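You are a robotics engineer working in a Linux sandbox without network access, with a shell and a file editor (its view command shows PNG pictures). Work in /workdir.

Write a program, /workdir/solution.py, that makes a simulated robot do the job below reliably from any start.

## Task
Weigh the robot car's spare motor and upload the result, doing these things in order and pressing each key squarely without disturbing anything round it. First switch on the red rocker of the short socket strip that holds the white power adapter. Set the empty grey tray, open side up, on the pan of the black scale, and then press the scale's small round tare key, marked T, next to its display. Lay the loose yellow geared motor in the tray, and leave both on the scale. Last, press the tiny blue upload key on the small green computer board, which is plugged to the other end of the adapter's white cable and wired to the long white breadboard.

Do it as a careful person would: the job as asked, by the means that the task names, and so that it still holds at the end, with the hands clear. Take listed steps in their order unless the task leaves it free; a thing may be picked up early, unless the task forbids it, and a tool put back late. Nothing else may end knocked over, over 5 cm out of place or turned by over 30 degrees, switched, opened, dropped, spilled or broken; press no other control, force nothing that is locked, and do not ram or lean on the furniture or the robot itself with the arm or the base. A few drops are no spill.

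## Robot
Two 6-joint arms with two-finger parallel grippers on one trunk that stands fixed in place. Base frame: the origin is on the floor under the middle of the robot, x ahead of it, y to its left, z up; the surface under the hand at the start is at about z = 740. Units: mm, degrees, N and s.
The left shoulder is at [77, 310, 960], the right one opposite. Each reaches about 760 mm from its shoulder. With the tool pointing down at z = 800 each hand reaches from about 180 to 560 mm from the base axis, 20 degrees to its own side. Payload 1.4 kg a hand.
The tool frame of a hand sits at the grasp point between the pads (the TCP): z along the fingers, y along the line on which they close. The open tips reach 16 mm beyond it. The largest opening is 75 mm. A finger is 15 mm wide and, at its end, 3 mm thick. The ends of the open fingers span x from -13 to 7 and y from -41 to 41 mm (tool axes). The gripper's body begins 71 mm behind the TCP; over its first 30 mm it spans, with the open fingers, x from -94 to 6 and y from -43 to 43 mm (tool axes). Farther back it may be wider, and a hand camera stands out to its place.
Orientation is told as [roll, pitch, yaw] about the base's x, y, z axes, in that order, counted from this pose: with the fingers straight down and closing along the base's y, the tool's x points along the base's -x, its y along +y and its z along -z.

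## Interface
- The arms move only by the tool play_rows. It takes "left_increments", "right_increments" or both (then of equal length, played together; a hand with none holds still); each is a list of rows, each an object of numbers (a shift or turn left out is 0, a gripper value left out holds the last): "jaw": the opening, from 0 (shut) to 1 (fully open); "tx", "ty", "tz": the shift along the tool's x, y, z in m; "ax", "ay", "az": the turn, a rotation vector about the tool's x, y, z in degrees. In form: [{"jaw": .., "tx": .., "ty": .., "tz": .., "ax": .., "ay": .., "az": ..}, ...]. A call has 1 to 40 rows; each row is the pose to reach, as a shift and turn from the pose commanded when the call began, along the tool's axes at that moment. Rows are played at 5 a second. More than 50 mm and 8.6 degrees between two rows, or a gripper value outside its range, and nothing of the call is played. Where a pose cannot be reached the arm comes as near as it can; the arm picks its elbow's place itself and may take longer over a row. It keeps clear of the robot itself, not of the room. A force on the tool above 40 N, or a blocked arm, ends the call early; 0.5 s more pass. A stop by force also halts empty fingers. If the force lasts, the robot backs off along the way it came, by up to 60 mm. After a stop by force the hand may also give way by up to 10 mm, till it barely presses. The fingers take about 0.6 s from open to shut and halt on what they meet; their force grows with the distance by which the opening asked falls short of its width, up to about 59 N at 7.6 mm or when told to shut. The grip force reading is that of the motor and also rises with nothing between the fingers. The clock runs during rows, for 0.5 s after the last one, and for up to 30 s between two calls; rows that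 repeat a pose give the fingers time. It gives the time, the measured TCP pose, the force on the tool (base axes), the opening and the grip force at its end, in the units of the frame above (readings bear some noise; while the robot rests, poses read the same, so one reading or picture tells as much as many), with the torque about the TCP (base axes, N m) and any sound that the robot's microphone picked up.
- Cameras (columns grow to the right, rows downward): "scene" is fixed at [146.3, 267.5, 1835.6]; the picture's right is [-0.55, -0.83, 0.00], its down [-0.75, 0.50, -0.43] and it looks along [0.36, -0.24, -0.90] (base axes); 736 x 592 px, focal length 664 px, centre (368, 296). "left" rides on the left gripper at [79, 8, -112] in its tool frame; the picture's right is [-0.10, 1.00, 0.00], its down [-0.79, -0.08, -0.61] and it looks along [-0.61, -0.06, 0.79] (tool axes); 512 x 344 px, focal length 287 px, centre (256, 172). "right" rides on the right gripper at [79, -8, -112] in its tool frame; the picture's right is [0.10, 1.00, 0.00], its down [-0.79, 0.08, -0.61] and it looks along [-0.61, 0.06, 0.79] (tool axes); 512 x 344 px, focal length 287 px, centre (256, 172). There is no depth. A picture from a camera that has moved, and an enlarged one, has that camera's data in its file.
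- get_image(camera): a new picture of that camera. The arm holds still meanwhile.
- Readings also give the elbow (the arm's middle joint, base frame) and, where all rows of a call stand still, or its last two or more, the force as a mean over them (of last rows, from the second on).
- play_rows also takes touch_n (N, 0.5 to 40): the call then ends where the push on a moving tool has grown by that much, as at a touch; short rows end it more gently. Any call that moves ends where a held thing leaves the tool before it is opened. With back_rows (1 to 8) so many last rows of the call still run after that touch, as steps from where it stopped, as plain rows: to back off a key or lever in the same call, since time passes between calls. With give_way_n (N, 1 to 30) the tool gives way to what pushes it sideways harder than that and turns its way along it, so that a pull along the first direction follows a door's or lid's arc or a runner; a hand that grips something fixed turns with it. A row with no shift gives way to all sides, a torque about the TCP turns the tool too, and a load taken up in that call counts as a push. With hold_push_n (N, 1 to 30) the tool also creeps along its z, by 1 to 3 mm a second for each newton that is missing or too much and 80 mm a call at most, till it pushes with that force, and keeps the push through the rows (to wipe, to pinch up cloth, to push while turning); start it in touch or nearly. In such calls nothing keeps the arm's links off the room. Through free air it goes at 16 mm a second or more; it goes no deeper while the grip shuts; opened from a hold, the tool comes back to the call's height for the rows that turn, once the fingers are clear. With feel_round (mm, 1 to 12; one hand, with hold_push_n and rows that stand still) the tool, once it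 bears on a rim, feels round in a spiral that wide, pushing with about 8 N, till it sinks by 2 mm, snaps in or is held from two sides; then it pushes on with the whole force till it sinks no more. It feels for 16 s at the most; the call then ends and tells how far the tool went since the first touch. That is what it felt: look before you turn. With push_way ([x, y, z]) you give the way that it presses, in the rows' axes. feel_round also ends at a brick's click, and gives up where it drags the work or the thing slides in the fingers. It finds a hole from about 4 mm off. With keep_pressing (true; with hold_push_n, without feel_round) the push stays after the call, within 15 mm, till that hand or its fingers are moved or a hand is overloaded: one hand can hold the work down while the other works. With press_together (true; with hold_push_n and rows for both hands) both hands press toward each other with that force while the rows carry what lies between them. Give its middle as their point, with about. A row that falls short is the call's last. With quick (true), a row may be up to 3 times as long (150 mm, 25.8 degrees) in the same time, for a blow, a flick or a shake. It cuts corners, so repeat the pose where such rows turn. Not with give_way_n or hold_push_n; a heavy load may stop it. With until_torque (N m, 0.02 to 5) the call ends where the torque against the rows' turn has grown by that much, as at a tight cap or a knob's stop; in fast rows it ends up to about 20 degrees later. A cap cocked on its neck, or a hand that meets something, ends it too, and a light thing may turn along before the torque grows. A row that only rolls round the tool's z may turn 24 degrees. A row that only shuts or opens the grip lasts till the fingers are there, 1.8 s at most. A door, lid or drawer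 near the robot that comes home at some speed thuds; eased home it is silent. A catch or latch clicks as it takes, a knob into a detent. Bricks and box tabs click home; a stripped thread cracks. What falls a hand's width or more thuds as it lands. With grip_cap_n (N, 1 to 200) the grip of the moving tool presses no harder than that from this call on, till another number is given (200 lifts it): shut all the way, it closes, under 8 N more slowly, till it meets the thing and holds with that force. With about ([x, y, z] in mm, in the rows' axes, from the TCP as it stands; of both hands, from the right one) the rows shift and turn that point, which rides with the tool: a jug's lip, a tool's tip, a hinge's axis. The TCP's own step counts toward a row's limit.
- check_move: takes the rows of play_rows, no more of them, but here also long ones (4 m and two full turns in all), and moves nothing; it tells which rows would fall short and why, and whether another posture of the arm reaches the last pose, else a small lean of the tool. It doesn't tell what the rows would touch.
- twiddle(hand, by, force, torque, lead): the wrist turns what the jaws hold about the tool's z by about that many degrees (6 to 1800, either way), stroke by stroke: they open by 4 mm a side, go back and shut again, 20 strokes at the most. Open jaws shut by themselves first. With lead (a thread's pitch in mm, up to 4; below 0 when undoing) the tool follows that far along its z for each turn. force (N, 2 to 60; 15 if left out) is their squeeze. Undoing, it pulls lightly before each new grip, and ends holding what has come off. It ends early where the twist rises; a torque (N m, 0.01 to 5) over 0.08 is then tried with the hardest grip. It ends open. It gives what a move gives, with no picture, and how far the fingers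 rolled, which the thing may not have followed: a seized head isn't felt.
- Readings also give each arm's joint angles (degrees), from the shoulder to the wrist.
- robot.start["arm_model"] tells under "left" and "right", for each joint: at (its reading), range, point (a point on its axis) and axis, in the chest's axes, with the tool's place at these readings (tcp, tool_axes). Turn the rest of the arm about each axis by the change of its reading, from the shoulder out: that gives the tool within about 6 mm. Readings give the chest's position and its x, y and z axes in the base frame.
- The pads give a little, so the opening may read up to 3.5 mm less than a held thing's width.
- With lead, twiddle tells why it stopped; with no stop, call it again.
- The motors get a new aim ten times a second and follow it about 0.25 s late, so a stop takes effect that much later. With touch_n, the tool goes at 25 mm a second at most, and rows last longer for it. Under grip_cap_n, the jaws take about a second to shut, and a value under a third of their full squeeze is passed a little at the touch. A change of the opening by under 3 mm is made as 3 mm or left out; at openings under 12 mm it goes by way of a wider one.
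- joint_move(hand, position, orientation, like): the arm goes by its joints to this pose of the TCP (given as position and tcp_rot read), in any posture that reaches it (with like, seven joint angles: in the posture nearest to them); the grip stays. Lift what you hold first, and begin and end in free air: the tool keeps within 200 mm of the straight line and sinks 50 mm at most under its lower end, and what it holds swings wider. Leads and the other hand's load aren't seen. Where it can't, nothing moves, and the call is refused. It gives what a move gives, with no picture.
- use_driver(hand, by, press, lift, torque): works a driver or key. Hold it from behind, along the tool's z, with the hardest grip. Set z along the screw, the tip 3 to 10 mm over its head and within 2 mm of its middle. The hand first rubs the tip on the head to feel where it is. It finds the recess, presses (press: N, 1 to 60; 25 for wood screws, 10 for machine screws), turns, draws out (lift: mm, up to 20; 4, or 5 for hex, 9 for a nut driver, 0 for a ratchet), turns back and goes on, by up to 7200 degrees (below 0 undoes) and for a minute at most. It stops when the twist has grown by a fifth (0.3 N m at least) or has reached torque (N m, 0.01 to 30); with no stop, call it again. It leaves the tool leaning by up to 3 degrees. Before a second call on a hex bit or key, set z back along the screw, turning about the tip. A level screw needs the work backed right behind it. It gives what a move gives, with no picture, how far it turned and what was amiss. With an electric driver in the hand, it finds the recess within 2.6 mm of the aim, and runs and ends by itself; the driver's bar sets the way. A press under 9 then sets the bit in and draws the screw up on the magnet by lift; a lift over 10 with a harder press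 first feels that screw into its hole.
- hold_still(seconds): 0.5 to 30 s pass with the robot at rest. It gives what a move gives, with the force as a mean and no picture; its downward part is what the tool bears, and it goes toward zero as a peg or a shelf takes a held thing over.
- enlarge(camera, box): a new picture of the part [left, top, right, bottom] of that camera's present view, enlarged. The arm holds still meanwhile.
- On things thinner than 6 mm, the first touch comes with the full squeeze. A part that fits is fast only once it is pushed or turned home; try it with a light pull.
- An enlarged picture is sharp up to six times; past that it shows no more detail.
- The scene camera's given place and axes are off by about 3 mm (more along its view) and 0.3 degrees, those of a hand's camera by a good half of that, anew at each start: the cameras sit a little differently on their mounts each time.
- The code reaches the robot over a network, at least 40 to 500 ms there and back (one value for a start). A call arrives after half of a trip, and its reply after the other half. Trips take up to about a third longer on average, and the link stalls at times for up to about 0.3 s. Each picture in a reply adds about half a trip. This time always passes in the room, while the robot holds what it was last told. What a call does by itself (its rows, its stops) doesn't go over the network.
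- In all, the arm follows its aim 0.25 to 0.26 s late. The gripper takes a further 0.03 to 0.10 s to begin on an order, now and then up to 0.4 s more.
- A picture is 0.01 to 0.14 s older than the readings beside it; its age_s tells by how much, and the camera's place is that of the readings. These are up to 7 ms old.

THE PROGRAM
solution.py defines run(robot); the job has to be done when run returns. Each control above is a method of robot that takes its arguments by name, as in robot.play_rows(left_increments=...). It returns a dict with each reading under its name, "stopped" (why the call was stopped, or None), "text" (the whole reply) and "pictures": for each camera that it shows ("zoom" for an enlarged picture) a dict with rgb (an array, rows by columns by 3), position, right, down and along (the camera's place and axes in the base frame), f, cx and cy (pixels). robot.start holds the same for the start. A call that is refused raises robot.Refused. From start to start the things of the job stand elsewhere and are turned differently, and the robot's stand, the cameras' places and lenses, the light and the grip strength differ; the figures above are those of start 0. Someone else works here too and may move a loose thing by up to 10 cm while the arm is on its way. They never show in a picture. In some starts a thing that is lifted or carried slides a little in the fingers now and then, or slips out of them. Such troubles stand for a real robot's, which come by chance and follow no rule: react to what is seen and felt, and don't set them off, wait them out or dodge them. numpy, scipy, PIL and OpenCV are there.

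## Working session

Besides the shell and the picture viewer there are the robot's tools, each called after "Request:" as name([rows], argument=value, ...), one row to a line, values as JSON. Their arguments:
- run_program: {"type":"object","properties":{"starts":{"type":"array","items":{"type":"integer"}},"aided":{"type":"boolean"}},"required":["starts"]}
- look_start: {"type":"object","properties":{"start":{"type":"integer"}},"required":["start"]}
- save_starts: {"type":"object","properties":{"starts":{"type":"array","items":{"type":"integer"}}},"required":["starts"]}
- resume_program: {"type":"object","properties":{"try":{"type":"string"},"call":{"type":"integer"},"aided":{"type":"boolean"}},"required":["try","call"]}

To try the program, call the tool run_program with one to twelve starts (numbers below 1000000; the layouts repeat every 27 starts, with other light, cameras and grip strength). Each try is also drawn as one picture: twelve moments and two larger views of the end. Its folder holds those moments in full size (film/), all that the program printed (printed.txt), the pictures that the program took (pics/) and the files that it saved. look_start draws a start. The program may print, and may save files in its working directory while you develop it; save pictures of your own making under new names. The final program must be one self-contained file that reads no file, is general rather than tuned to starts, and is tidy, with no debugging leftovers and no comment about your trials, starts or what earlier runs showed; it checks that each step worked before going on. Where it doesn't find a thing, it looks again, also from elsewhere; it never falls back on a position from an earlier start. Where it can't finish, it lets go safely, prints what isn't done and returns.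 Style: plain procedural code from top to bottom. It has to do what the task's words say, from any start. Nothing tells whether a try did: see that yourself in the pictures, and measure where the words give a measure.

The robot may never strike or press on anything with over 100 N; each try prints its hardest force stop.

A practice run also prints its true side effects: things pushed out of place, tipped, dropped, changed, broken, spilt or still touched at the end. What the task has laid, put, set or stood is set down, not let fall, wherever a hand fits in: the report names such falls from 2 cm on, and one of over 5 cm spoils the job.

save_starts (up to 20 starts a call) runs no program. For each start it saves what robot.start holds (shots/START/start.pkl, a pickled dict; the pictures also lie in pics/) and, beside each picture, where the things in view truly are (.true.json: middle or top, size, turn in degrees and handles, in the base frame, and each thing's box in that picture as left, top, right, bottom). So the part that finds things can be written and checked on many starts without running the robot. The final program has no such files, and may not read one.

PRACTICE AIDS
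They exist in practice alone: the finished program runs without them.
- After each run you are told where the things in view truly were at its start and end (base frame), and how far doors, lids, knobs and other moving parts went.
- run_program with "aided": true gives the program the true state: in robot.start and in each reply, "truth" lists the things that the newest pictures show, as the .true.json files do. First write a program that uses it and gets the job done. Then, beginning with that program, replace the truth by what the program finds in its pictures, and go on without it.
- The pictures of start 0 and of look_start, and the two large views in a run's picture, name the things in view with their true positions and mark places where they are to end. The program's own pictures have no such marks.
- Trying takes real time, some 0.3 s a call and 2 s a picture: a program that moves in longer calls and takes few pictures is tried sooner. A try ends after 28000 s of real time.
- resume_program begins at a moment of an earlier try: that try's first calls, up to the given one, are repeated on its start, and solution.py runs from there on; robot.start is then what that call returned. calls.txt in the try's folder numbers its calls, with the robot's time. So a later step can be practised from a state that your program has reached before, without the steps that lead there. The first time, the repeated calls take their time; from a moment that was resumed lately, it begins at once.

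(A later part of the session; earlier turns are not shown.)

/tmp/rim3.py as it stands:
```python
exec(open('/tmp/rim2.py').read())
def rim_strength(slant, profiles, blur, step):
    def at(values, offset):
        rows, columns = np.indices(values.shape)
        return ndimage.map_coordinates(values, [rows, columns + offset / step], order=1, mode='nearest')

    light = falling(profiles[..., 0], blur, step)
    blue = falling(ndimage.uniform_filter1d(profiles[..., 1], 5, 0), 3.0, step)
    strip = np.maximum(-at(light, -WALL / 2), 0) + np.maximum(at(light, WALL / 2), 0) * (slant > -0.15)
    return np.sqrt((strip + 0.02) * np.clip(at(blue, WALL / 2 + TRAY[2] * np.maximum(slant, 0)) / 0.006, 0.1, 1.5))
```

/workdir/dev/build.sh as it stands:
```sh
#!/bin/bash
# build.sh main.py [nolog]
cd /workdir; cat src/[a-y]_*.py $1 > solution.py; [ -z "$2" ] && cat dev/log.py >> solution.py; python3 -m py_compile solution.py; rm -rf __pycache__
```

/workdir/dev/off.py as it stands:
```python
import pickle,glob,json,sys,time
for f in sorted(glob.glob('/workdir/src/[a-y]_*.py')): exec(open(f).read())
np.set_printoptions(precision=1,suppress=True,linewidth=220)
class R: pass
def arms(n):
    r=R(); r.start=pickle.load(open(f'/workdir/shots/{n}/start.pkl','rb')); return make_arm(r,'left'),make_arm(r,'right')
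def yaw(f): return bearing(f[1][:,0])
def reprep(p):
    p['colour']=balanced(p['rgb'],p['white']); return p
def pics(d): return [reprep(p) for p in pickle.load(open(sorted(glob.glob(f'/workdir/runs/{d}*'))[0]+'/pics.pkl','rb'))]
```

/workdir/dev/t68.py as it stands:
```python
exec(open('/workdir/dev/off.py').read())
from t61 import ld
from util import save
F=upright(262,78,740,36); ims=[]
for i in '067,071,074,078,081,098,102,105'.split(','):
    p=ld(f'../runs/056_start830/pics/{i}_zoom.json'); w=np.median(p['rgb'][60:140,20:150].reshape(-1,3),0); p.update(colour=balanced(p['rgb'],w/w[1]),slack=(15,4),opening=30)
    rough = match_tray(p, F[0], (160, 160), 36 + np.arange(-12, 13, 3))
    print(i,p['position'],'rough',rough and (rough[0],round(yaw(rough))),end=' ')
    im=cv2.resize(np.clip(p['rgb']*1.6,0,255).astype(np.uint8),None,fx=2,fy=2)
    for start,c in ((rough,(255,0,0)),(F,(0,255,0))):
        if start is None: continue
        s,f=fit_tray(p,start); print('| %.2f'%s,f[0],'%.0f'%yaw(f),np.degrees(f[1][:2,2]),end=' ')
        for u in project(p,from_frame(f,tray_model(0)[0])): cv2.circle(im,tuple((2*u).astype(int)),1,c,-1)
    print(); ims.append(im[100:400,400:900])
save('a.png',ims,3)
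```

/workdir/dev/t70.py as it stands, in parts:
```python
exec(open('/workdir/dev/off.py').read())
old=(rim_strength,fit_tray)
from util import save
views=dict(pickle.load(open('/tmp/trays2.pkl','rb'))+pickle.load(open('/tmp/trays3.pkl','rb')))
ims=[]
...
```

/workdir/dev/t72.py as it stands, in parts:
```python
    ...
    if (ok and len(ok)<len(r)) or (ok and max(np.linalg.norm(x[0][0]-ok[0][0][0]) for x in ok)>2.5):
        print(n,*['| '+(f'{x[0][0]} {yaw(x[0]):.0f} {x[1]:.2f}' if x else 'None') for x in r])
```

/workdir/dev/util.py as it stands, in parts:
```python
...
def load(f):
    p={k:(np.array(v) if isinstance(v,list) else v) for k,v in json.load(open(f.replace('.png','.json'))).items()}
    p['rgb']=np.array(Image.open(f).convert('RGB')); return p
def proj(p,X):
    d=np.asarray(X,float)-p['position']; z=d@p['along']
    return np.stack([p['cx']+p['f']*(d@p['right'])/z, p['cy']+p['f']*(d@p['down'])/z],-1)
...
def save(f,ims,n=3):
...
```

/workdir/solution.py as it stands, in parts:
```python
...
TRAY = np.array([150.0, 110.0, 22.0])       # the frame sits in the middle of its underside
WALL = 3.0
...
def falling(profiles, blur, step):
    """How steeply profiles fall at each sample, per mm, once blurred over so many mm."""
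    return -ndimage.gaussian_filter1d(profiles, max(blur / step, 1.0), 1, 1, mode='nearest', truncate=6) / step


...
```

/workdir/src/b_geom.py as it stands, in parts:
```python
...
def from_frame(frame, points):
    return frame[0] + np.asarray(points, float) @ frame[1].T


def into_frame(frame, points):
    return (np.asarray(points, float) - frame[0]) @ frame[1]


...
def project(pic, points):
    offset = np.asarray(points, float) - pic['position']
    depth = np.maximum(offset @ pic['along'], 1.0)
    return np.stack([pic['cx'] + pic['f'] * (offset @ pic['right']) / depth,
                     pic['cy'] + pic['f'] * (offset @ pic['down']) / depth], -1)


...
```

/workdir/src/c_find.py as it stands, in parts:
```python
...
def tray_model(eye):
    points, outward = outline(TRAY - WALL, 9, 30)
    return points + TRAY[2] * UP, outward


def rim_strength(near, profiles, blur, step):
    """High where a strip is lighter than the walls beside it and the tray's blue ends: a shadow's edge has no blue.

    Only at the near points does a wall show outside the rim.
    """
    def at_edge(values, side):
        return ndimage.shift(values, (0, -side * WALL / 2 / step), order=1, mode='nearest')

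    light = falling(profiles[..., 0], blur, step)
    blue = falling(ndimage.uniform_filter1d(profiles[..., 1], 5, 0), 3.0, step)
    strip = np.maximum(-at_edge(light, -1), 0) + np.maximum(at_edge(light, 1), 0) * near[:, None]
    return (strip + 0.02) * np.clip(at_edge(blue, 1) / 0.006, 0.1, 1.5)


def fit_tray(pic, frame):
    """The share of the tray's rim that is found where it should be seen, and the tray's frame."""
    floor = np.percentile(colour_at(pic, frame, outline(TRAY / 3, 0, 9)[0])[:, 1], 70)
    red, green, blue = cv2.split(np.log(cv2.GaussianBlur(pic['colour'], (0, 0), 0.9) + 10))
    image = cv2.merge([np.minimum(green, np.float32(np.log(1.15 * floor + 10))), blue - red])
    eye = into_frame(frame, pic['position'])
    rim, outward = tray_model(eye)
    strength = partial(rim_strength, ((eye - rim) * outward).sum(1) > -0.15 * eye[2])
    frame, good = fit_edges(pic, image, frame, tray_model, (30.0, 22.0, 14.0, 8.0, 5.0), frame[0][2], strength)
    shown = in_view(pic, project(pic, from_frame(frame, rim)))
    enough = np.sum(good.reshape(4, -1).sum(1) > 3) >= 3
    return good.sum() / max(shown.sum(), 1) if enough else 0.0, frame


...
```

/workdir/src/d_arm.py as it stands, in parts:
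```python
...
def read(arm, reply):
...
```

View /workdir/dev/a.png

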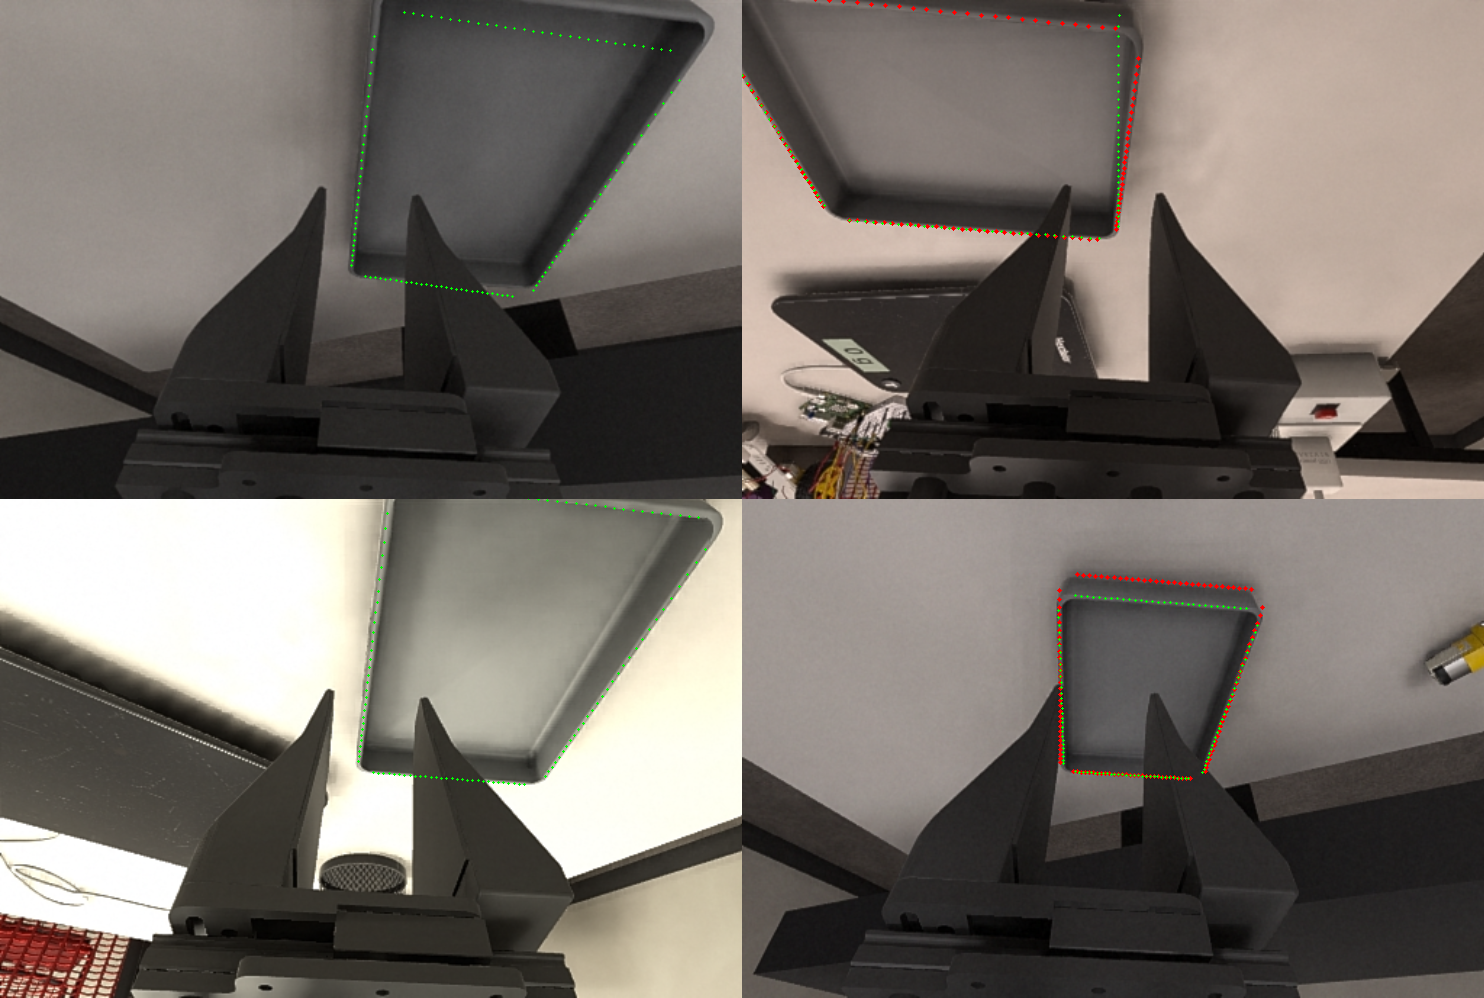

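```bash
cd /workdir/dev; cat > t73.py <<'EOF'
exec(open('/workdir/dev/off.py').read())
from multiprocessing import Pool
from util import save
cv2.setNumThreads(1)
V=pickle.load(open('/tmp/trays3.pkl','rb'))
G={}
for n,p in V:
    if '52018' not in n: G.setdefault(n.rsplit(':',1)[0],[]).append((n,p))
vers=[(rim_strength,fit_tray,refit_tray)]
for f in sys.argv[1:]:
    exec(open(f).read()); vers.append((rim_strength,fit_tray,refit_tray))
def one(key):
    global rim_strength,fit_tray,refit_tray
    res={n:[] for n,_ in G[key]}
    for rim_strength,fit_tray,refit_tray in vers:
        last=None; fr=None
        for n,p in G[key]:
            p=reprep(dict(p))
            if fr is None or np.any(fr[0]!=p['frame'][0]): fr=last=p['frame']
            M=fr[1]@last[1].T
            p['position']=from_frame(fr,into_frame(last,p['position']))
            for a in('right','down','along'): p[a]=M@p[a]
            f=refit_tray(p,fr)
            if f:
                sh=fit_tray(dict(p,slack=(15,4)),f)[0]; px=project(p,from_frame(f,tray_model(0)[0]))
                last=(from_frame(last,into_frame(fr,f[0])),M.T@f[1]); res[n].append((last,sh,px))
            else: res[n].append(None)
    return list(res.items())
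with Pool(2) as P: O=sum(P.map(one,list(G)),[])
for k in range(len(vers)):
    sh=np.array([r[k][1] if r[k] else 0 for n,r in O]); print(k,len(sh),'none',(sh==0).sum(),'<.75',((sh>0)&(sh<.75)).sum(),'<.9',((sh>0)&(sh<.9)).sum(),'mean',sh[sh>0].mean().round(3))
ims=[]; D=dict(V)
for n,r in O:
    ok=[x for x in r if x]
    if (ok and len(ok)<len(r)) or (ok and max(np.linalg.norm(x[0][0]-ok[0][0][0]) for x in ok)>2.5) or (r[-1] and r[-1][1]<.75):
        print(n,*['| '+(f'{x[0][0]} {yaw(x[0]):.0f} {x[1]:.2f}' if x else 'None') for x in r])
        if ':830:' in n or ':832:0' in n and n[-2]!='8': continue
        im=D[n]['rgb'].copy()
        for x,c in zip(r,((255,0,0),(0,255,0),(0,0,255))):
            if x:
                for u in x[2]: cv2.circle(im,tuple(u.astype(int)),1,c,-1)
        cv2.putText(im,n,(5,335),0,.5,(255,255,0)); ims.append(im)
save('a.png',ims,3)
EOF
time python3 t73.py /tmp/rim3.py
```

```text
0 187 none 5 <.75 6 <.9 57 mean 0.92
1 187 none 4 <.75 6 <.9 47 mean 0.932
040:234:073 | [251.2 -64.  742.3] 139 0.73 | [251.2 -64.  742.2] 139 0.74
040:238:081 | [274.2 -10.6 743.6] 153 0.72 | [274.2 -10.7 743.6] 153 0.72
041:918273:074 | [362.3 -57.2 735.5] 107 0.88 | [362.5 -57.1 735.7] 107 0.73
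047:405:076 | [260.   30.  741.8] 118 0.74 | [259.8  30.2 741.7] 118 0.73
055:818:075 | None | [333.2  49.4 745. ] 31 0.82
055:822:069 | [ 324.4 -127.8  734.4] 62 0.69 | [ 324.6 -127.9  734.2] 62 0.69
056:827:106 | [238.1   5.3 748.9] 128 0.66 | [238.1   5.3 748.9] 128 0.66
056:830:067 | [265.9  73.1 753.4] 27 0.97 | [257.9  83.  747.6] 29 0.98
056:830:071 | [267.8  75.4 755. ] 26 0.90 | [259.4  85.2 748.6] 29 0.97
056:830:074 | [268.9  76.2 754.7] 26 0.91 | [261.2  86.6 750.3] 29 0.99
056:830:078 | [270.   74.3 754.5] 26 0.91 | [262.   85.5 750.5] 29 0.99
056:830:081 | [270.5  76.9 754.6] 26 0.91 | [262.9  87.6 750.7] 29 0.99
056:832:063 | [292.5 -15.1 746.1] 153 0.87 | [285.  -11.9 743.7] 153 0.97
056:832:066 | [291.6 -13.3 747.2] 153 0.93 | [283.2 -10.2 743.9] 153 0.99
056:832:070 | [296.3 -16.7 747.2] 152 0.91 | [286.6 -12.9 743.7] 153 0.98
056:832:073 | [297.5 -17.2 747.1] 152 0.88 | [287.8 -13.3 743.7] 153 0.99
real	0m58.536s
user	1m41.784s
sys	0m1.244s
```

View /workdir/dev/a.png

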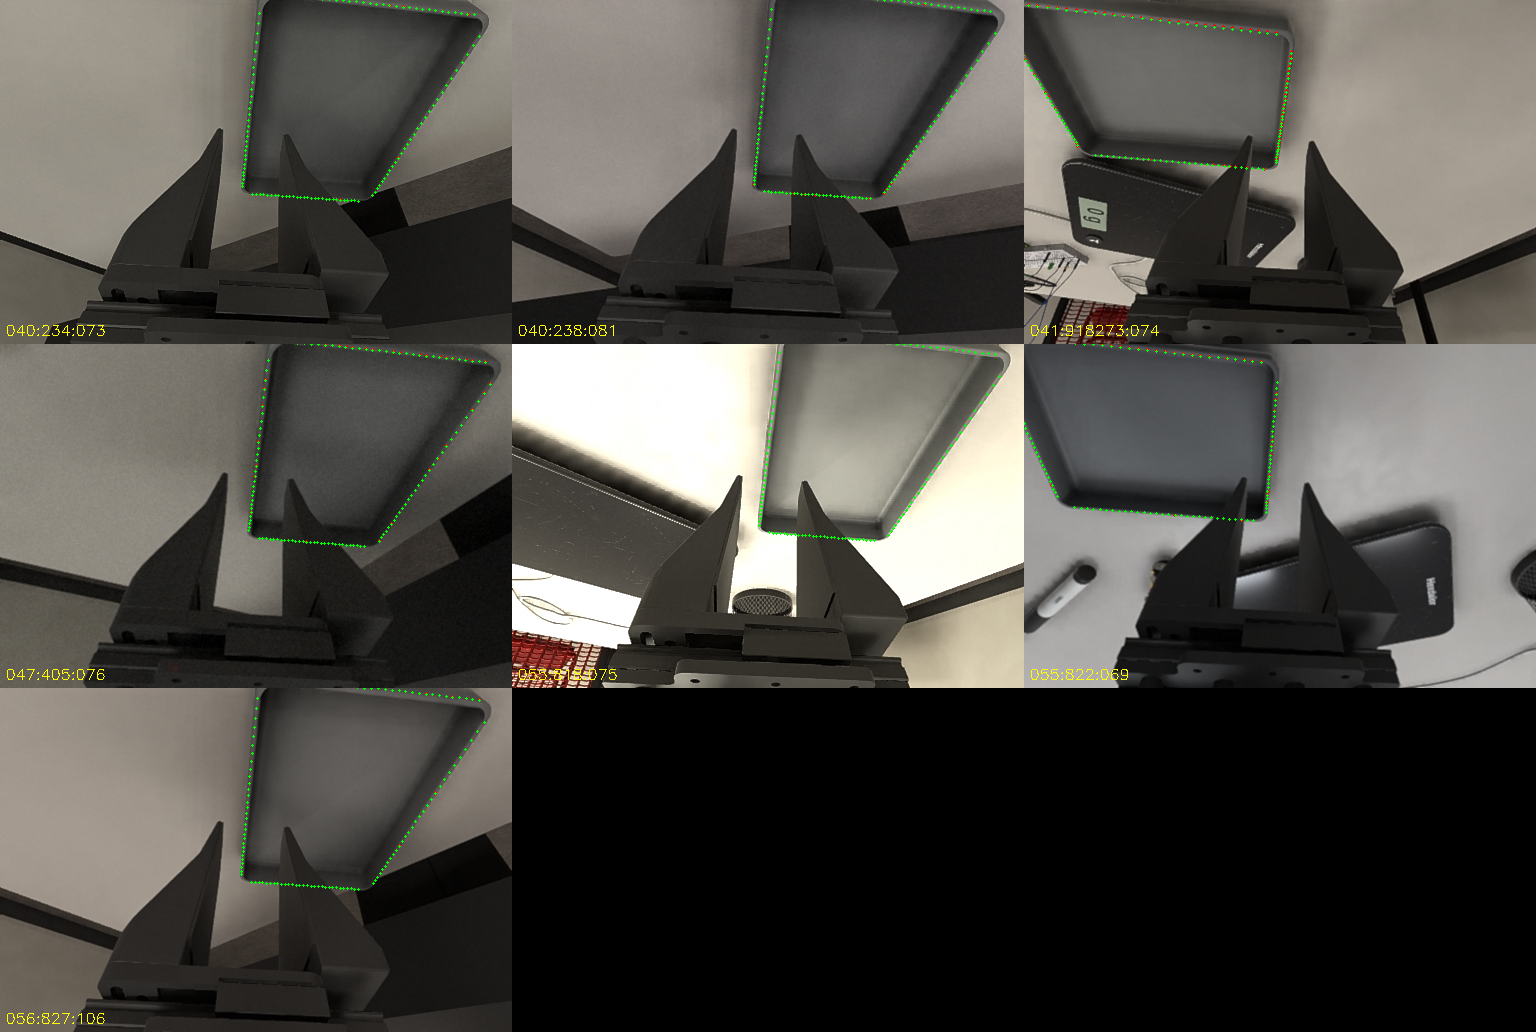

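```bash
cd /workdir/dev; python3 - <<'EOF'
import re
f='/workdir/src/c_find.py'; s=open(f).read()
a=s.index('def rim_strength('); b=s.index('def fit_tray(')
s=s[:a]+'''def rim_strength(slant, profiles, blur, step):
    """High where a strip is lighter than the walls beside it and the tray's blue ends: a shadow's edge has no blue.

    Where the view slants in from outside, a wall shows beyond the rim, and the blue ends at its foot.
    """
    def at(values, offset):
        rows, columns = np.indices(values.shape)
        return ndimage.map_coordinates(values, [rows, columns + offset / step], order=1, mode='nearest')

    light = falling(profiles[..., 0], blur, step)
    blue = falling(ndimage.uniform_filter1d(profiles[..., 1], 5, 0), 3.0, step)
    strip = np.maximum(-at(light, -WALL / 2), 0) + np.maximum(at(light, WALL / 2), 0) * (slant > -0.15)
    return np.sqrt((strip + 0.02) * np.clip(at(blue, WALL / 2 + TRAY[2] * np.maximum(slant, 0)) / 0.006, 0.1, 1.5))


'''+s[b:]
old="partial(rim_strength, ((eye - rim) * outward).sum(1) > -0.15 * eye[2])"
assert old in s
s=s.replace(old,"partial(rim_strength, ((eye - rim) * outward).sum(1, keepdims=True) / eye[2])")
open(f,'w').write(s)
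EOF
python3 t68.py | cut -c1-130; cd ..; dev/build.sh src/z_run.py nolog; awk 'length>120' solution.py; cp solution.py dev/final_v5.py; diff dev/final_v4.py dev/final_v5.py; python3 -m pyflakes solution.py 2>&1 | head
```

```text
067 [405.9 -52.  959.5] rough (array([249.5,  85.5, 740. ]), 30) | 0.98 [257.9  83.  747.6] 29 [ 2.6 -1.8] | 0.98 [257.9  83.1 747
071 [420.8 -68.3 985.8] rough (array([252.,  88., 740.]), 30) | 0.97 [259.7  84.9 748.8] 29 [ 2.2 -1.8] | 0.97 [259.7  84.9 748.8]
074 [ 420.4 -113.8  988.7] rough (array([254.5,  93. , 740. ]), 30) | 0.98 [261.4  86.4 750.4] 29 [ 2.6 -1.9] | 0.98 [261.4  86.4 
078 [ 422.3 -123.2  974.7] rough (array([254.5,  93. , 740. ]), 30) | 0.99 [262.2  85.2 750.7] 29 [ 2.4 -1.8] | 0.99 [262.2  85.2 
081 [ 436.5 -141.   999.3] rough (array([254.5,  95.5, 740. ]), 30) | 0.99 [263.2  87.3 750.8] 29 [ 2.2 -1.8] | 0.99 [263.1  87.3 
098 [406.7 -50.7 959.5] rough (array([249.5,  85.5, 740. ]), 30) | 0.98 [257.7  83.2 747.6] 29 [ 2.6 -1.8] | 0.98 [257.7  83.2 747
102 [408.5 -54.5 962.4] rough (array([249.5,  85.5, 740. ]), 30) | 0.97 [257.8  83.5 747.8] 29 [ 2.8 -1.7] | 0.97 [257.8  83.5 747
105 [389.   13.6 901.4] rough (array([244.5,  83. , 740. ]), 33) | 0.95 [251.6  82.3 746.6] 30 [ 2.6 -1.5] | 0.95 [251.8  82.3 746
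24c24,25
< CLOSE = 8.0                                 # a touch higher than this above a target is on something else
---
> CLOSE = 8.0                                 # a touch this far above or below a target is on something else
> SLIP = 5.0                                  # fingers that sink this far after a key's click have slid off it
44a46
> BEYOND = 1.2                                # slanting fingers are safest on it this far past its middle
394c396
< def rim_strength(near, profiles, blur, step):
---
> def rim_strength(slant, profiles, blur, step):
397c399
<     Only at the near points does a wall show outside the rim.
---
>     Where the view slants in from outside, a wall shows beyond the rim, and the blue ends at its foot.
399,400c401,403
<     def at_edge(values, side):
<         return ndimage.shift(values, (0, -side * WALL / 2 / step), order=1, mode='nearest')
---
>     def at(values, offset):
>         rows, columns = np.indices(values.shape)
>         return ndimage.map_coordinates(values, [rows, columns + offset / step], order=1, mode='nearest')
404,405c407,408
<     strip = np.maximum(-at_edge(light, -1), 0) + np.maximum(at_edge(light, 1), 0) * near[:, None]
<     return (strip + 0.02) * np.clip(at_edge(blue, 1) / 0.006, 0.1, 1.5)
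---
>     strip = np.maximum(-at(light, -WALL / 2), 0) + np.maximum(at(light, WALL / 2), 0) * (slant > -0.15)
>     return np.sqrt((strip + 0.02) * np.clip(at(blue, WALL / 2 + TRAY[2] * np.maximum(slant, 0)) / 0.006, 0.1, 1.5))
415c418
<     strength = partial(rim_strength, ((eye - rim) * outward).sum(1) > -0.15 * eye[2])
---
>     strength = partial(rim_strength, ((eye - rim) * outward).sum(1, keepdims=True) / eye[2])
939c942
<     """Add a force step by step, up to 8 N, till a key clicks, and then two steps more; tells whether it clicked.
---
>     """Add a force step by step, up to 8 N, till a key clicks, and then two steps more.
941a945
>     Tells whether the key clicked and the fingers stayed on it.
947c951
<     clicked = heard(arm, 'click')
---
>     clicked, at_click = heard(arm, 'click'), pose_of(arm)[0]
950c954
<     return clicked
---
>     return clicked and above(arm, at_click) > -SLIP
954c958
<     """Press the key that the fingers are over and lift them off it the way they came; tells whether it clicked."""
---
>     """Press the key that the fingers are over and lift them off it the way they came; tells whether it worked."""
958c962
<     clicked = touched and above(arm, key) < CLOSE and push(arm, force)
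---
>     pressed = touched and above(arm, key) < CLOSE and push(arm, force) and above(arm, key) > -CLOSE
961c965
<     return clicked
---
>     return pressed
1305c1309
<     clicked = press(arm, from_frame(rocker, ROCKER_SPOT), 0.4 * rocker[1][:, 0] - 1.4 * UP)
---
>     pressed = press(arm, from_frame(rocker, ROCKER_SPOT), 0.4 * rocker[1][:, 0] - 1.4 * UP)
1308c1312
<     return clicked if seen is None else is_on
---
>     return pressed if seen is None else is_on
1314c1318
<     clicked = press(arm, from_frame(scale, TARE_KEY), -2.3 * UP)
---
>     pressed = press(arm, from_frame(scale, TARE_KEY), -2.3 * UP)
1316c1320
<     return clicked and shows_zero(scene_picture(scene, scale[0], 50), scale)
---
>     return pressed and shows_zero(scene_picture(scene, scale[0], 50), scale)
1325c1329
<     return press(arm, from_frame(board, UPLOAD_KEY), -1.4 * UP)
---
>     return press(arm, from_frame(board, UPLOAD_KEY) + BEYOND * radial(arm, board[0]), -1.4 * UP)
python3.13: No module named pyflakes
```

Request:
run_program(starts=[836,837,838,839,840,841,842,843,844,845,846,847])

```text
start 836: the program ran to its end; ended at 283 s after 190 calls; force stops 0; side effects: none; picture: runs/062_start836/film.png
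truly, at the start (base frame, mm): short socket rail switch middle [619.0, 235.0, 784.0], turned to -12.0 degrees (shut -12.0, open 12.0); grey recycling tray middle [347.0, -23.0, 751.0], turned -90.0 degrees; kitchen scale pan top [540.0, -52.0, 758.0], turned 0.0 degrees; kitchen scale tare button middle [595.0, -156.0, 759.0], slid to -0.0 (shut 0.0, open 2.0); geared motor middle [291.0, -150.0, 751.0], turned 156.0 degrees; grey recycling tray floor top [347.0, -23.0, 742.0], turned -90.0 degrees; marker pen middle [430.0, -340.0, 749.0], turned -70.0 degrees; kitchen scale middle [540.0, -70.0, 749.0], turned 0.0 degrees; pen pot middle [570.0, 140.0, 789.0], turned -90.0 degrees
truly, at the end (base frame, mm): short socket rail switch middle [621.0, 235.0, 784.0], turned to 12.0 degrees (shut -12.0, open 12.0); grey recycling tray middle [545.0, -56.0, 769.0], turned 0.0 degrees; kitchen scale pan top [540.0, -52.0, 758.0], turned 0.0 degrees; kitchen scale tare button middle [595.0, -156.0, 759.0], slid to -0.0 (shut 0.0, open 2.0); geared motor middle [533.0, -62.0, 773.0], turned -135.0 degrees; grey recycling tray floor top [545.0, -56.0, 760.0], turned 0.0 degrees; pliers middle [427.0, -520.0, 748.0], turned -98.0 degrees; marker pen middle [430.0, -340.0, 749.0], turned -70.0 degrees; insulating tape middle [490.0, -690.0, 749.0], turned -90.0 degrees; empty tape core middle [435.0, -755.0, 749.0], turned -90.0 degrees
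truly, parts that move: short socket rail switch turns from -12 (shut) to 12 (open) degrees: -12 at the start, -12 to 12 on the way, 12 at the end; kitchen scale tare button slides from 0 (shut) to 2 (open) mm: -0 at the start, -0 to 2 on the way, -0 at the end; upload button slides from 0 (shut) to 1 (open) mm: -0 at the start, -0 to 1 on the way, -0 at the end
The motor is weighed and the result uploaded.

start 837: the program ran to its end; ended at 307 s after 190 calls; force stops 0; side effects: none; picture: runs/062_start837/film.png
truly, at the start (base frame, mm): short socket rail switch middle [619.0, 235.0, 784.0], turned to -12.0 degrees (shut -12.0, open 12.0); grey recycling tray middle [258.0, 19.0, 751.0], turned 112.0 degrees; kitchen scale pan top [540.0, -52.0, 758.0], turned 0.0 degrees; kitchen scale tare button middle [595.0, -156.0, 759.0], slid to -0.0 (shut 0.0, open 2.0); geared motor middle [371.0, -171.0, 751.0], turned -18.0 degrees; grey recycling tray floor top [258.0, 19.0, 742.0], turned 112.0 degrees; marker pen middle [430.0, -340.0, 749.0], turned -70.0 degrees; kitchen scale middle [540.0, -70.0, 749.0], turned 0.0 degrees
truly, at the end (base frame, mm): short socket rail switch middle [621.0, 235.0, 784.0], turned to 12.0 degrees (shut -12.0, open 12.0); grey recycling tray middle [553.0, -55.0, 769.0], turned 0.0 degrees; kitchen scale pan top [540.0, -52.0, 758.0], turned 0.0 degrees; kitchen scale tare button middle [595.0, -156.0, 759.0], slid to -0.0 (shut 0.0, open 2.0); geared motor middle [541.0, -62.0, 773.0], turned 46.0 degrees; grey recycling tray floor top [553.0, -55.0, 760.0], turned 0.0 degrees; pliers middle [427.0, -520.0, 748.0], turned -98.0 degrees; marker pen middle [430.0, -340.0, 749.0], turned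 -70.0 degrees; insulating tape middle [490.0, -690.0, 749.0], turned -90.0 degrees; empty tape core middle [435.0, -755.0, 749.0], turned -90.0 degrees
truly, parts that move: short socket rail switch turns from -12 (shut) to 12 (open) degrees: -12 at the start, -12 to 12 on the way, 12 at the end; kitchen scale tare button slides from 0 (shut) to 2 (open) mm: -0 at the start, -0 to 2 on the way, -0 at the end; upload button slides from 0 (shut) to 1 (open) mm: -0 at the start, -0 to 1 on the way, -0 at the end
The motor is weighed and the result uploaded.

start 838: the program ran to its end; ended at 237 s after 182 calls; force stops 0; side effects: none; picture: runs/062_start838/film.png
truly, at the start (base frame, mm): short socket rail switch middle [619.0, 235.0, 784.0], turned to -12.0 degrees (shut -12.0, open 12.0); grey recycling tray middle [339.0, 14.0, 751.0], turned 79.0 degrees; kitchen scale pan top [540.0, -52.0, 758.0], turned 0.0 degrees; kitchen scale tare button middle [595.0, -156.0, 759.0], slid to -0.0 (shut 0.0, open 2.0); geared motor middle [301.0, -195.0, 751.0], turned -19.0 degrees; grey recycling tray floor top [339.0, 14.0, 742.0], turned 79.0 degrees; marker pen middle [430.0, -340.0, 749.0], turned -70.0 degrees; kitchen scale middle [540.0, -70.0, 749.0], turned 0.0 degrees
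truly, at the end (base frame, mm): short socket rail switch middle [621.0, 235.0, 784.0], turned to 12.0 degrees (shut -12.0, open 12.0); grey recycling tray middle [543.0, -51.0, 769.0], turned -180.0 degrees; kitchen scale pan top [540.0, -52.0, 758.0], turned 0.0 degrees; kitchen scale tare button middle [595.0, -156.0, 759.0], slid to -0.0 (shut 0.0, open 2.0); geared motor middle [534.0, -52.0, 773.0], turned -45.0 degrees; grey recycling tray floor top [543.0, -51.0, 760.0], turned -180.0 degrees; pliers middle [427.0, -520.0, 748.0], turned -98.0 degrees; marker pen middle [430.0, -340.0, 749.0], turned -70.0 degrees; insulating tape middle [490.0, -690.0, 749.0], turned -90.0 degrees; empty tape core middle [435.0, -755.0, 749.0], turned -90.0 degrees
truly, parts that move: short socket rail switch turns from -12 (shut) to 12 (open) degrees: -12 at the start, -12 to 12 on the way, 12 at the end; kitchen scale tare button slides from 0 (shut) to 2 (open) mm: -0 at the start, -0 to 2 on the way, -0 at the end; upload button slides from 0 (shut) to 1 (open) mm: -0 at the start, -0 to 1 on the way, -0 at the end
The motor is weighed and the result uploaded.

start 839: the program ran to its end; ended at 229 s after 183 calls; force stops 0; side effects: none; picture: runs/062_start839/film.png
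truly, at the start (base frame, mm): short socket rail switch middle [619.0, 235.0, 784.0], turned to -12.0 degrees (shut -12.0, open 12.0); grey recycling tray middle [336.0, 25.0, 751.0], turned 74.0 degrees; kitchen scale pan top [540.0, -52.0, 758.0], turned 0.0 degrees; kitchen scale tare button middle [595.0, -156.0, 759.0], slid to -0.0 (shut 0.0, open 2.0); geared motor middle [295.0, -215.0, 751.0], turned -160.0 degrees; grey recycling tray floor top [336.0, 25.0, 742.0], turned 74.0 degrees; marker pen middle [430.0, -340.0, 749.0], turned -70.0 degrees; kitchen scale middle [540.0, -70.0, 749.0], turned 0.0 degrees
truly, at the end (base frame, mm): short socket rail switch middle [621.0, 235.0, 784.0], turned to 12.0 degrees (shut -12.0, open 12.0); grey recycling tray middle [542.0, -44.0, 769.0], turned 0.0 degrees; kitchen scale pan top [540.0, -52.0, 758.0], turned 0.0 degrees; kitchen scale tare button middle [595.0, -156.0, 759.0], slid to -0.0 (shut 0.0, open 2.0); geared motor middle [515.0, -44.0, 773.0], turned -165.0 degrees; grey recycling tray floor top [542.0, -44.0, 760.0], turned 0.0 degrees; pliers middle [427.0, -520.0, 748.0], turned -98.0 degrees; marker pen middle [430.0, -340.0, 749.0], turned -70.0 degrees; insulating tape middle [490.0, -690.0, 749.0], turned -90.0 degrees; empty tape core middle [435.0, -755.0, 749.0], turned -90.0 degrees
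truly, parts that move: short socket rail switch turns from -12 (shut) to 12 (open) degrees: -12 at the start, -12 to 12 on the way, 12 at the end; kitchen scale tare button slides from 0 (shut) to 2 (open) mm: -0 at the start, -0 to 2 on the way, -0 at the end; upload button slides from 0 (shut) to 1 (open) mm: -0 at the start, -0 to 1 on the way, -0 at the end
The motor is weighed and the result uploaded.

start 840: the program ran to its end; ended at 314 s after 202 calls; force stops 0; side effects: none; picture: runs/062_start840/film.png
truly, at the start (base frame, mm): short socket rail switch middle [619.0, 285.0, 784.0], turned to -12.0 degrees (shut -12.0, open 12.0); grey recycling tray middle [364.0, -58.0, 751.0], turned 110.0 degrees; kitchen scale pan top [540.0, -2.0, 758.0], turned 0.0 degrees; kitchen scale tare button middle [595.0, -106.0, 759.0], slid to -0.0 (shut 0.0, open 2.0); geared motor middle [260.0, -75.0, 751.0], turned -8.0 degrees; grey recycling tray floor top [364.0, -58.0, 742.0], turned 110.0 degrees; marker pen middle [430.0, -290.0, 749.0], turned -70.0 degrees; kitchen scale middle [540.0, -20.0, 749.0], turned 0.0 degrees
truly, at the end (base frame, mm): short socket rail switch middle [621.0, 285.0, 784.0], turned to 12.0 degrees (shut -12.0, open 12.0); grey recycling tray middle [543.0, -1.0, 769.0], turned 180.0 degrees; kitchen scale pan top [540.0, -2.0, 758.0], turned 0.0 degrees; kitchen scale tare button middle [595.0, -106.0, 759.0], slid to -0.0 (shut 0.0, open 2.0); geared motor middle [540.0, -4.0, 773.0], turned -46.0 degrees; grey recycling tray floor top [543.0, -1.0, 760.0], turned 180.0 degrees; pliers middle [427.0, -470.0, 748.0], turned -98.0 degrees; marker pen middle [430.0, -290.0, 749.0], turned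 -70.0 degrees; insulating tape middle [490.0, -640.0, 749.0], turned -90.0 degrees; empty tape core middle [435.0, -705.0, 749.0], turned -90.0 degrees
truly, parts that move: short socket rail switch turns from -12 (shut) to 12 (open) degrees: -12 at the start, -12 to 12 on the way, 12 at the end; kitchen scale tare button slides from 0 (shut) to 2 (open) mm: -0 at the start, -0 to 2 on the way, -0 at the end; upload button slides from 0 (shut) to 1 (open) mm: -0 at the start, -0 to 1 on the way, -0 at the end
Trouble: the right hand camera does not find a thing where it was seen
The motor is weighed and the result uploaded.

start 841: the program ran to its end; ended at 265 s after 215 calls; force stops 0; side effects: none; picture: runs/062_start841/film.png
truly, at the start (base frame, mm): short socket rail switch middle [619.0, 235.0, 784.0], turned to -12.0 degrees (shut -12.0, open 12.0); grey recycling tray middle [351.0, -79.0, 751.0], turned 12.0 degrees; kitchen scale pan top [540.0, -52.0, 758.0], turned 0.0 degrees; kitchen scale tare button middle [595.0, -156.0, 759.0], slid to -0.0 (shut 0.0, open 2.0); geared motor middle [404.0, -240.0, 751.0], turned 82.0 degrees; grey recycling tray floor top [351.0, -79.0, 742.0], turned 12.0 degrees; marker pen middle [430.0, -340.0, 749.0], turned -70.0 degrees; kitchen scale middle [540.0, -70.0, 749.0], turned 0.0 degrees
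truly, at the end (base frame, mm): short socket rail switch middle [621.0, 235.0, 784.0], turned to 12.0 degrees (shut -12.0, open 12.0); grey recycling tray middle [537.0, -55.0, 769.0], turned -1.0 degrees; kitchen scale pan top [540.0, -52.0, 758.0], turned 0.0 degrees; kitchen scale tare button middle [595.0, -156.0, 759.0], slid to -0.0 (shut 0.0, open 2.0); geared motor middle [515.0, -54.0, 773.0], turned 15.0 degrees; grey recycling tray floor top [537.0, -55.0, 760.0], turned -1.0 degrees; pliers middle [427.0, -520.0, 748.0], turned -98.0 degrees; marker pen middle [430.0, -340.0, 749.0], turned -70.0 degrees; insulating tape middle [490.0, -690.0, 749.0], turned -90.0 degrees; empty tape core middle [435.0, -755.0, 749.0], turned -90.0 degrees
truly, parts that move: short socket rail switch turns from -12 (shut) to 12 (open) degrees: -12 at the start, -12 to 12 on the way, 12 at the end; kitchen scale tare button slides from 0 (shut) to 2 (open) mm: -0 at the start, -0 to 2 on the way, -0 at the end; upload button slides from 0 (shut) to 1 (open) mm: -0 at the start, -0 to 1 on the way, -0 at the end
Trouble: the right hand camera does not find a thing where it was seen
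The motor is weighed and the result uploaded.

start 842: the program ran to its end; ended at 256 s after 188 calls; force stops 0; side effects: none; picture: runs/062_start842/film.png
truly, at the start (base frame, mm): short socket rail switch middle [619.0, 235.0, 784.0], turned to -12.0 degrees (shut -12.0, open 12.0); grey recycling tray middle [333.0, 56.0, 751.0], turned -60.0 degrees; kitchen scale pan top [540.0, -52.0, 758.0], turned 0.0 degrees; kitchen scale tare button middle [595.0, -156.0, 759.0], slid to -0.0 (shut 0.0, open 2.0); geared motor middle [403.0, -157.0, 751.0], turned 141.0 degrees; grey recycling tray floor top [333.0, 56.0, 742.0], turned -60.0 degrees; kitchen scale middle [540.0, -70.0, 749.0], turned 0.0 degrees; marker pen middle [430.0, -340.0, 749.0], turned -70.0 degrees; pen pot middle [570.0, 140.0, 789.0], turned -90.0 degrees
truly, at the end (base frame, mm): short socket rail switch middle [621.0, 235.0, 784.0], turned to 12.0 degrees (shut -12.0, open 12.0); grey recycling tray middle [538.0, -46.0, 769.0], turned 0.0 degrees; kitchen scale pan top [540.0, -52.0, 758.0], turned 0.0 degrees; kitchen scale tare button middle [595.0, -156.0, 759.0], slid to -0.0 (shut 0.0, open 2.0); geared motor middle [535.0, -50.0, 773.0], turned 136.0 degrees; grey recycling tray floor top [538.0, -46.0, 760.0], turned 0.0 degrees; pliers middle [427.0, -520.0, 748.0], turned -98.0 degrees; marker pen middle [430.0, -340.0, 749.0], turned -70.0 degrees; insulating tape middle [490.0, -690.0, 749.0], turned -90.0 degrees; empty tape core middle [435.0, -755.0, 749.0], turned -90.0 degrees
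truly, parts that move: short socket rail switch turns from -12 (shut) to 12 (open) degrees: -12 at the start, -12 to 12 on the way, 12 at the end; kitchen scale tare button slides from 0 (shut) to 2 (open) mm: -0 at the start, -0 to 2 on the way, -0 at the end; upload button slides from 0 (shut) to 1 (open) mm: -0 at the start, -0 to 1 on the way, -0 at the end
The motor is weighed and the result uploaded.

start 843: the program ran to its end; ended at 236 s after 192 calls; force stops 0; side effects: none; picture: runs/062_start843/film.png
truly, at the start (base frame, mm): short socket rail switch middle [619.0, 285.0, 784.0], turned to -12.0 degrees (shut -12.0, open 12.0); grey recycling tray middle [256.0, 76.0, 751.0], turned 78.0 degrees; kitchen scale pan top [540.0, -2.0, 758.0], turned 0.0 degrees; kitchen scale tare button middle [595.0, -106.0, 759.0], slid to -0.0 (shut 0.0, open 2.0); geared motor middle [492.0, -166.0, 751.0], turned 87.0 degrees; grey recycling tray floor top [256.0, 76.0, 742.0], turned 78.0 degrees; marker pen middle [430.0, -290.0, 749.0], turned -70.0 degrees; kitchen scale middle [540.0, -20.0, 749.0], turned 0.0 degrees
truly, at the end (base frame, mm): short socket rail switch middle [621.0, 285.0, 784.0], turned to 12.0 degrees (shut -12.0, open 12.0); grey recycling tray middle [551.0, 1.0, 769.0], turned 9.0 degrees; kitchen scale pan top [540.0, -2.0, 758.0], turned 0.0 degrees; kitchen scale tare button middle [595.0, -106.0, 759.0], slid to -0.0 (shut 0.0, open 2.0); geared motor middle [519.0, -2.0, 773.0], turned 105.0 degrees; grey recycling tray floor top [551.0, 1.0, 760.0], turned 9.0 degrees; pliers middle [427.0, -470.0, 748.0], turned -98.0 degrees; marker pen middle [430.0, -290.0, 749.0], turned -70.0 degrees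; insulating tape middle [490.0, -640.0, 749.0], turned -90.0 degrees; empty tape core middle [435.0, -705.0, 749.0], turned -90.0 degrees
truly, parts that move: short socket rail switch turns from -12 (shut) to 12 (open) degrees: -12 at the start, -12 to 12 on the way, 12 at the end; kitchen scale tare button slides from 0 (shut) to 2 (open) mm: -0 at the start, -0 to 2 on the way, -0 at the end; upload button slides from 0 (shut) to 1 (open) mm: -0 at the start, -0 to 1 on the way, -0 at the end
The motor is weighed and the result uploaded.

start 844: the program ran to its end; ended at 244 s after 182 calls; force stops 0; side effects: none; picture: runs/062_start844/film.png
truly, at the start (base frame, mm): short socket rail switch middle [619.0, 285.0, 784.0], turned to -12.0 degrees (shut -12.0, open 12.0); grey recycling tray middle [258.0, 74.0, 751.0], turned -5.0 degrees; kitchen scale pan top [540.0, -2.0, 758.0], turned 0.0 degrees; kitchen scale tare button middle [595.0, -106.0, 759.0], slid to -0.0 (shut 0.0, open 2.0); geared motor middle [394.0, -121.0, 751.0], turned -158.0 degrees; grey recycling tray floor top [258.0, 74.0, 742.0], turned -5.0 degrees; marker pen middle [430.0, -290.0, 749.0], turned -70.0 degrees; kitchen scale middle [540.0, -20.0, 749.0], turned 0.0 degrees
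truly, at the end (base frame, mm): short socket rail switch middle [621.0, 285.0, 784.0], turned to 12.0 degrees (shut -12.0, open 12.0); grey recycling tray middle [548.0, -4.0, 769.0], turned -160.0 degrees; kitchen scale pan top [540.0, -2.0, 758.0], turned 0.0 degrees; kitchen scale tare button middle [595.0, -106.0, 759.0], slid to -0.0 (shut 0.0, open 2.0); geared motor middle [547.0, -10.0, 773.0], turned 149.0 degrees; grey recycling tray floor top [548.0, -4.0, 760.0], turned -160.0 degrees; pliers middle [427.0, -470.0, 748.0], turned -98.0 degrees; marker pen middle [430.0, -290.0, 749.0], turned -70.0 degrees; insulating tape middle [490.0, -640.0, 749.0], turned -90.0 degrees; empty tape core middle [435.0, -705.0, 749.0], turned -90.0 degrees
truly, parts that move: short socket rail switch turns from -12 (shut) to 12 (open) degrees: -12 at the start, -12 to 12 on the way, 12 at the end; kitchen scale tare button slides from 0 (shut) to 2 (open) mm: -0 at the start, -0 to 2 on the way, -0 at the end; upload button slides from 0 (shut) to 1 (open) mm: -0 at the start, -0 to 1 on the way, -0 at the end
The motor is weighed and the result uploaded.

start 845: the program ran to its end; ended at 243 s after 192 calls; force stops 0; side effects: none; picture: runs/062_start845/film.png
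truly, at the start (base frame, mm): short socket rail switch middle [619.0, 235.0, 784.0], turned to -12.0 degrees (shut -12.0, open 12.0); grey recycling tray middle [331.0, 38.0, 751.0], turned 31.0 degrees; kitchen scale pan top [540.0, -52.0, 758.0], turned 0.0 degrees; kitchen scale tare button middle [595.0, -156.0, 759.0], slid to -0.0 (shut 0.0, open 2.0); geared motor middle [311.0, -321.0, 751.0], turned -57.0 degrees; grey recycling tray floor top [331.0, 38.0, 742.0], turned 31.0 degrees; marker pen middle [430.0, -340.0, 749.0], turned -70.0 degrees; kitchen scale middle [540.0, -70.0, 749.0], turned 0.0 degrees; pliers middle [427.0, -520.0, 748.0], turned -98.0 degrees
truly, at the end (base frame, mm): short socket rail switch middle [621.0, 235.0, 784.0], turned to 12.0 degrees (shut -12.0, open 12.0); grey recycling tray middle [551.0, -50.0, 769.0], turned 0.0 degrees; kitchen scale pan top [540.0, -52.0, 758.0], turned 0.0 degrees; kitchen scale tare button middle [595.0, -156.0, 759.0], slid to -0.0 (shut 0.0, open 2.0); geared motor middle [523.0, -47.0, 773.0], turned 46.0 degrees; grey recycling tray floor top [551.0, -50.0, 760.0], turned 0.0 degrees; pliers middle [427.0, -520.0, 748.0], turned -98.0 degrees; marker pen middle [430.0, -340.0, 749.0], turned -70.0 degrees; insulating tape middle [490.0, -690.0, 749.0], turned -90.0 degrees; empty tape core middle [435.0, -755.0, 749.0], turned -90.0 degrees
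truly, parts that move: short socket rail switch turns from -12 (shut) to 12 (open) degrees: -12 at the start, -12 to 12 on the way, 12 at the end; kitchen scale tare button slides from 0 (shut) to 2 (open) mm: -0 at the start, -0 to 2 on the way, -0 at the end; upload button slides from 0 (shut) to 1 (open) mm: -0 at the start, -0 to 1 on the way, -0 at the end
The motor is weighed and the result uploaded.

start 846: the program ran to its end; ended at 284 s after 225 calls; force stops 0; side effects: none; picture: runs/062_start846/film.png
truly, at the start (base frame, mm): short socket rail switch middle [619.0, 235.0, 784.0], turned to -12.0 degrees (shut -12.0, open 12.0); grey recycling tray middle [313.0, 39.0, 751.0], turned 142.0 degrees; kitchen scale pan top [540.0, -52.0, 758.0], turned 0.0 degrees; kitchen scale tare button middle [595.0, -156.0, 759.0], slid to -0.0 (shut 0.0, open 2.0); geared motor middle [310.0, -224.0, 751.0], turned -113.0 degrees; grey recycling tray floor top [313.0, 39.0, 742.0], turned 142.0 degrees; marker pen middle [430.0, -340.0, 749.0], turned -70.0 degrees; kitchen scale middle [540.0, -70.0, 749.0], turned 0.0 degrees
truly, at the end (base frame, mm): short socket rail switch middle [621.0, 235.0, 784.0], turned to 12.0 degrees (shut -12.0, open 12.0); grey recycling tray middle [541.0, -50.0, 769.0], turned 180.0 degrees; kitchen scale pan top [540.0, -52.0, 758.0], turned 0.0 degrees; kitchen scale tare button middle [595.0, -156.0, 759.0], slid to -0.0 (shut 0.0, open 2.0); geared motor middle [509.0, -55.0, 773.0], turned 45.0 degrees; grey recycling tray floor top [541.0, -50.0, 760.0], turned 180.0 degrees; pliers middle [427.0, -520.0, 748.0], turned -98.0 degrees; marker pen middle [430.0, -340.0, 749.0],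 turned -70.0 degrees; insulating tape middle [490.0, -690.0, 749.0], turned -90.0 degrees; empty tape core middle [435.0, -755.0, 749.0], turned -90.0 degrees
truly, parts that move: short socket rail switch turns from -12 (shut) to 12 (open) degrees: -12 at the start, -12 to 12 on the way, 12 at the end; kitchen scale tare button slides from 0 (shut) to 2 (open) mm: -0 at the start, -0 to 2 on the way, -0 at the end; upload button slides from 0 (shut) to 1 (open) mm: -0 at the start, -0 to 1 on the way, -0 at the end
Trouble: the right arm was stopped: stopped in row 12 (right hand): the held thing left the tool; the commanded pose is now the measured one
The motor is weighed and the result uploaded.

start 847: the program ran to its end; ended at 249 s after 193 calls; force stops 0; side effects: none; picture: runs/062_start847/film.png
truly, at the start (base frame, mm): short socket rail switch middle [619.0, 235.0, 784.0], turned to -12.0 degrees (shut -12.0, open 12.0); grey recycling tray middle [319.0, -38.0, 751.0], turned -166.0 degrees; kitchen scale pan top [540.0, -52.0, 758.0], turned 0.0 degrees; kitchen scale tare button middle [595.0, -156.0, 759.0], slid to -0.0 (shut 0.0, open 2.0); geared motor middle [267.0, -223.0, 751.0], turned 9.0 degrees; grey recycling tray floor top [319.0, -38.0, 742.0], turned -166.0 degrees; marker pen middle [430.0, -340.0, 749.0], turned -70.0 degrees; kitchen scale middle [540.0, -70.0, 749.0], turned 0.0 degrees
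truly, at the end (base frame, mm): short socket rail switch middle [621.0, 235.0, 784.0], turned to 12.0 degrees (shut -12.0, open 12.0); grey recycling tray middle [539.0, -62.0, 769.0], turned 180.0 degrees; kitchen scale pan top [540.0, -52.0, 758.0], turned 0.0 degrees; kitchen scale tare button middle [595.0, -156.0, 759.0], slid to -0.0 (shut 0.0, open 2.0); geared motor middle [529.0, -60.0, 773.0], turned 45.0 degrees; grey recycling tray floor top [539.0, -62.0, 760.0], turned 180.0 degrees; pliers middle [427.0, -520.0, 748.0], turned -98.0 degrees; marker pen middle [430.0, -340.0, 749.0], turned -70.0 degrees; insulating tape middle [490.0, -690.0, 749.0], turned -90.0 degrees; empty tape core middle [435.0, -755.0, 749.0], turned -90.0 degrees
truly, parts that move: short socket rail switch turns from -12 (shut) to 12 (open) degrees: -12 at the start, -12 to 12 on the way, 12 at the end; kitchen scale tare button slides from 0 (shut) to 2 (open) mm: -0 at the start, -0 to 2 on the way, -0 at the end; upload button slides from 0 (shut) to 1 (open) mm: -0 at the start, -0 to 1 on the way, -0 at the end
The motor is weighed and the result uploaded.
```

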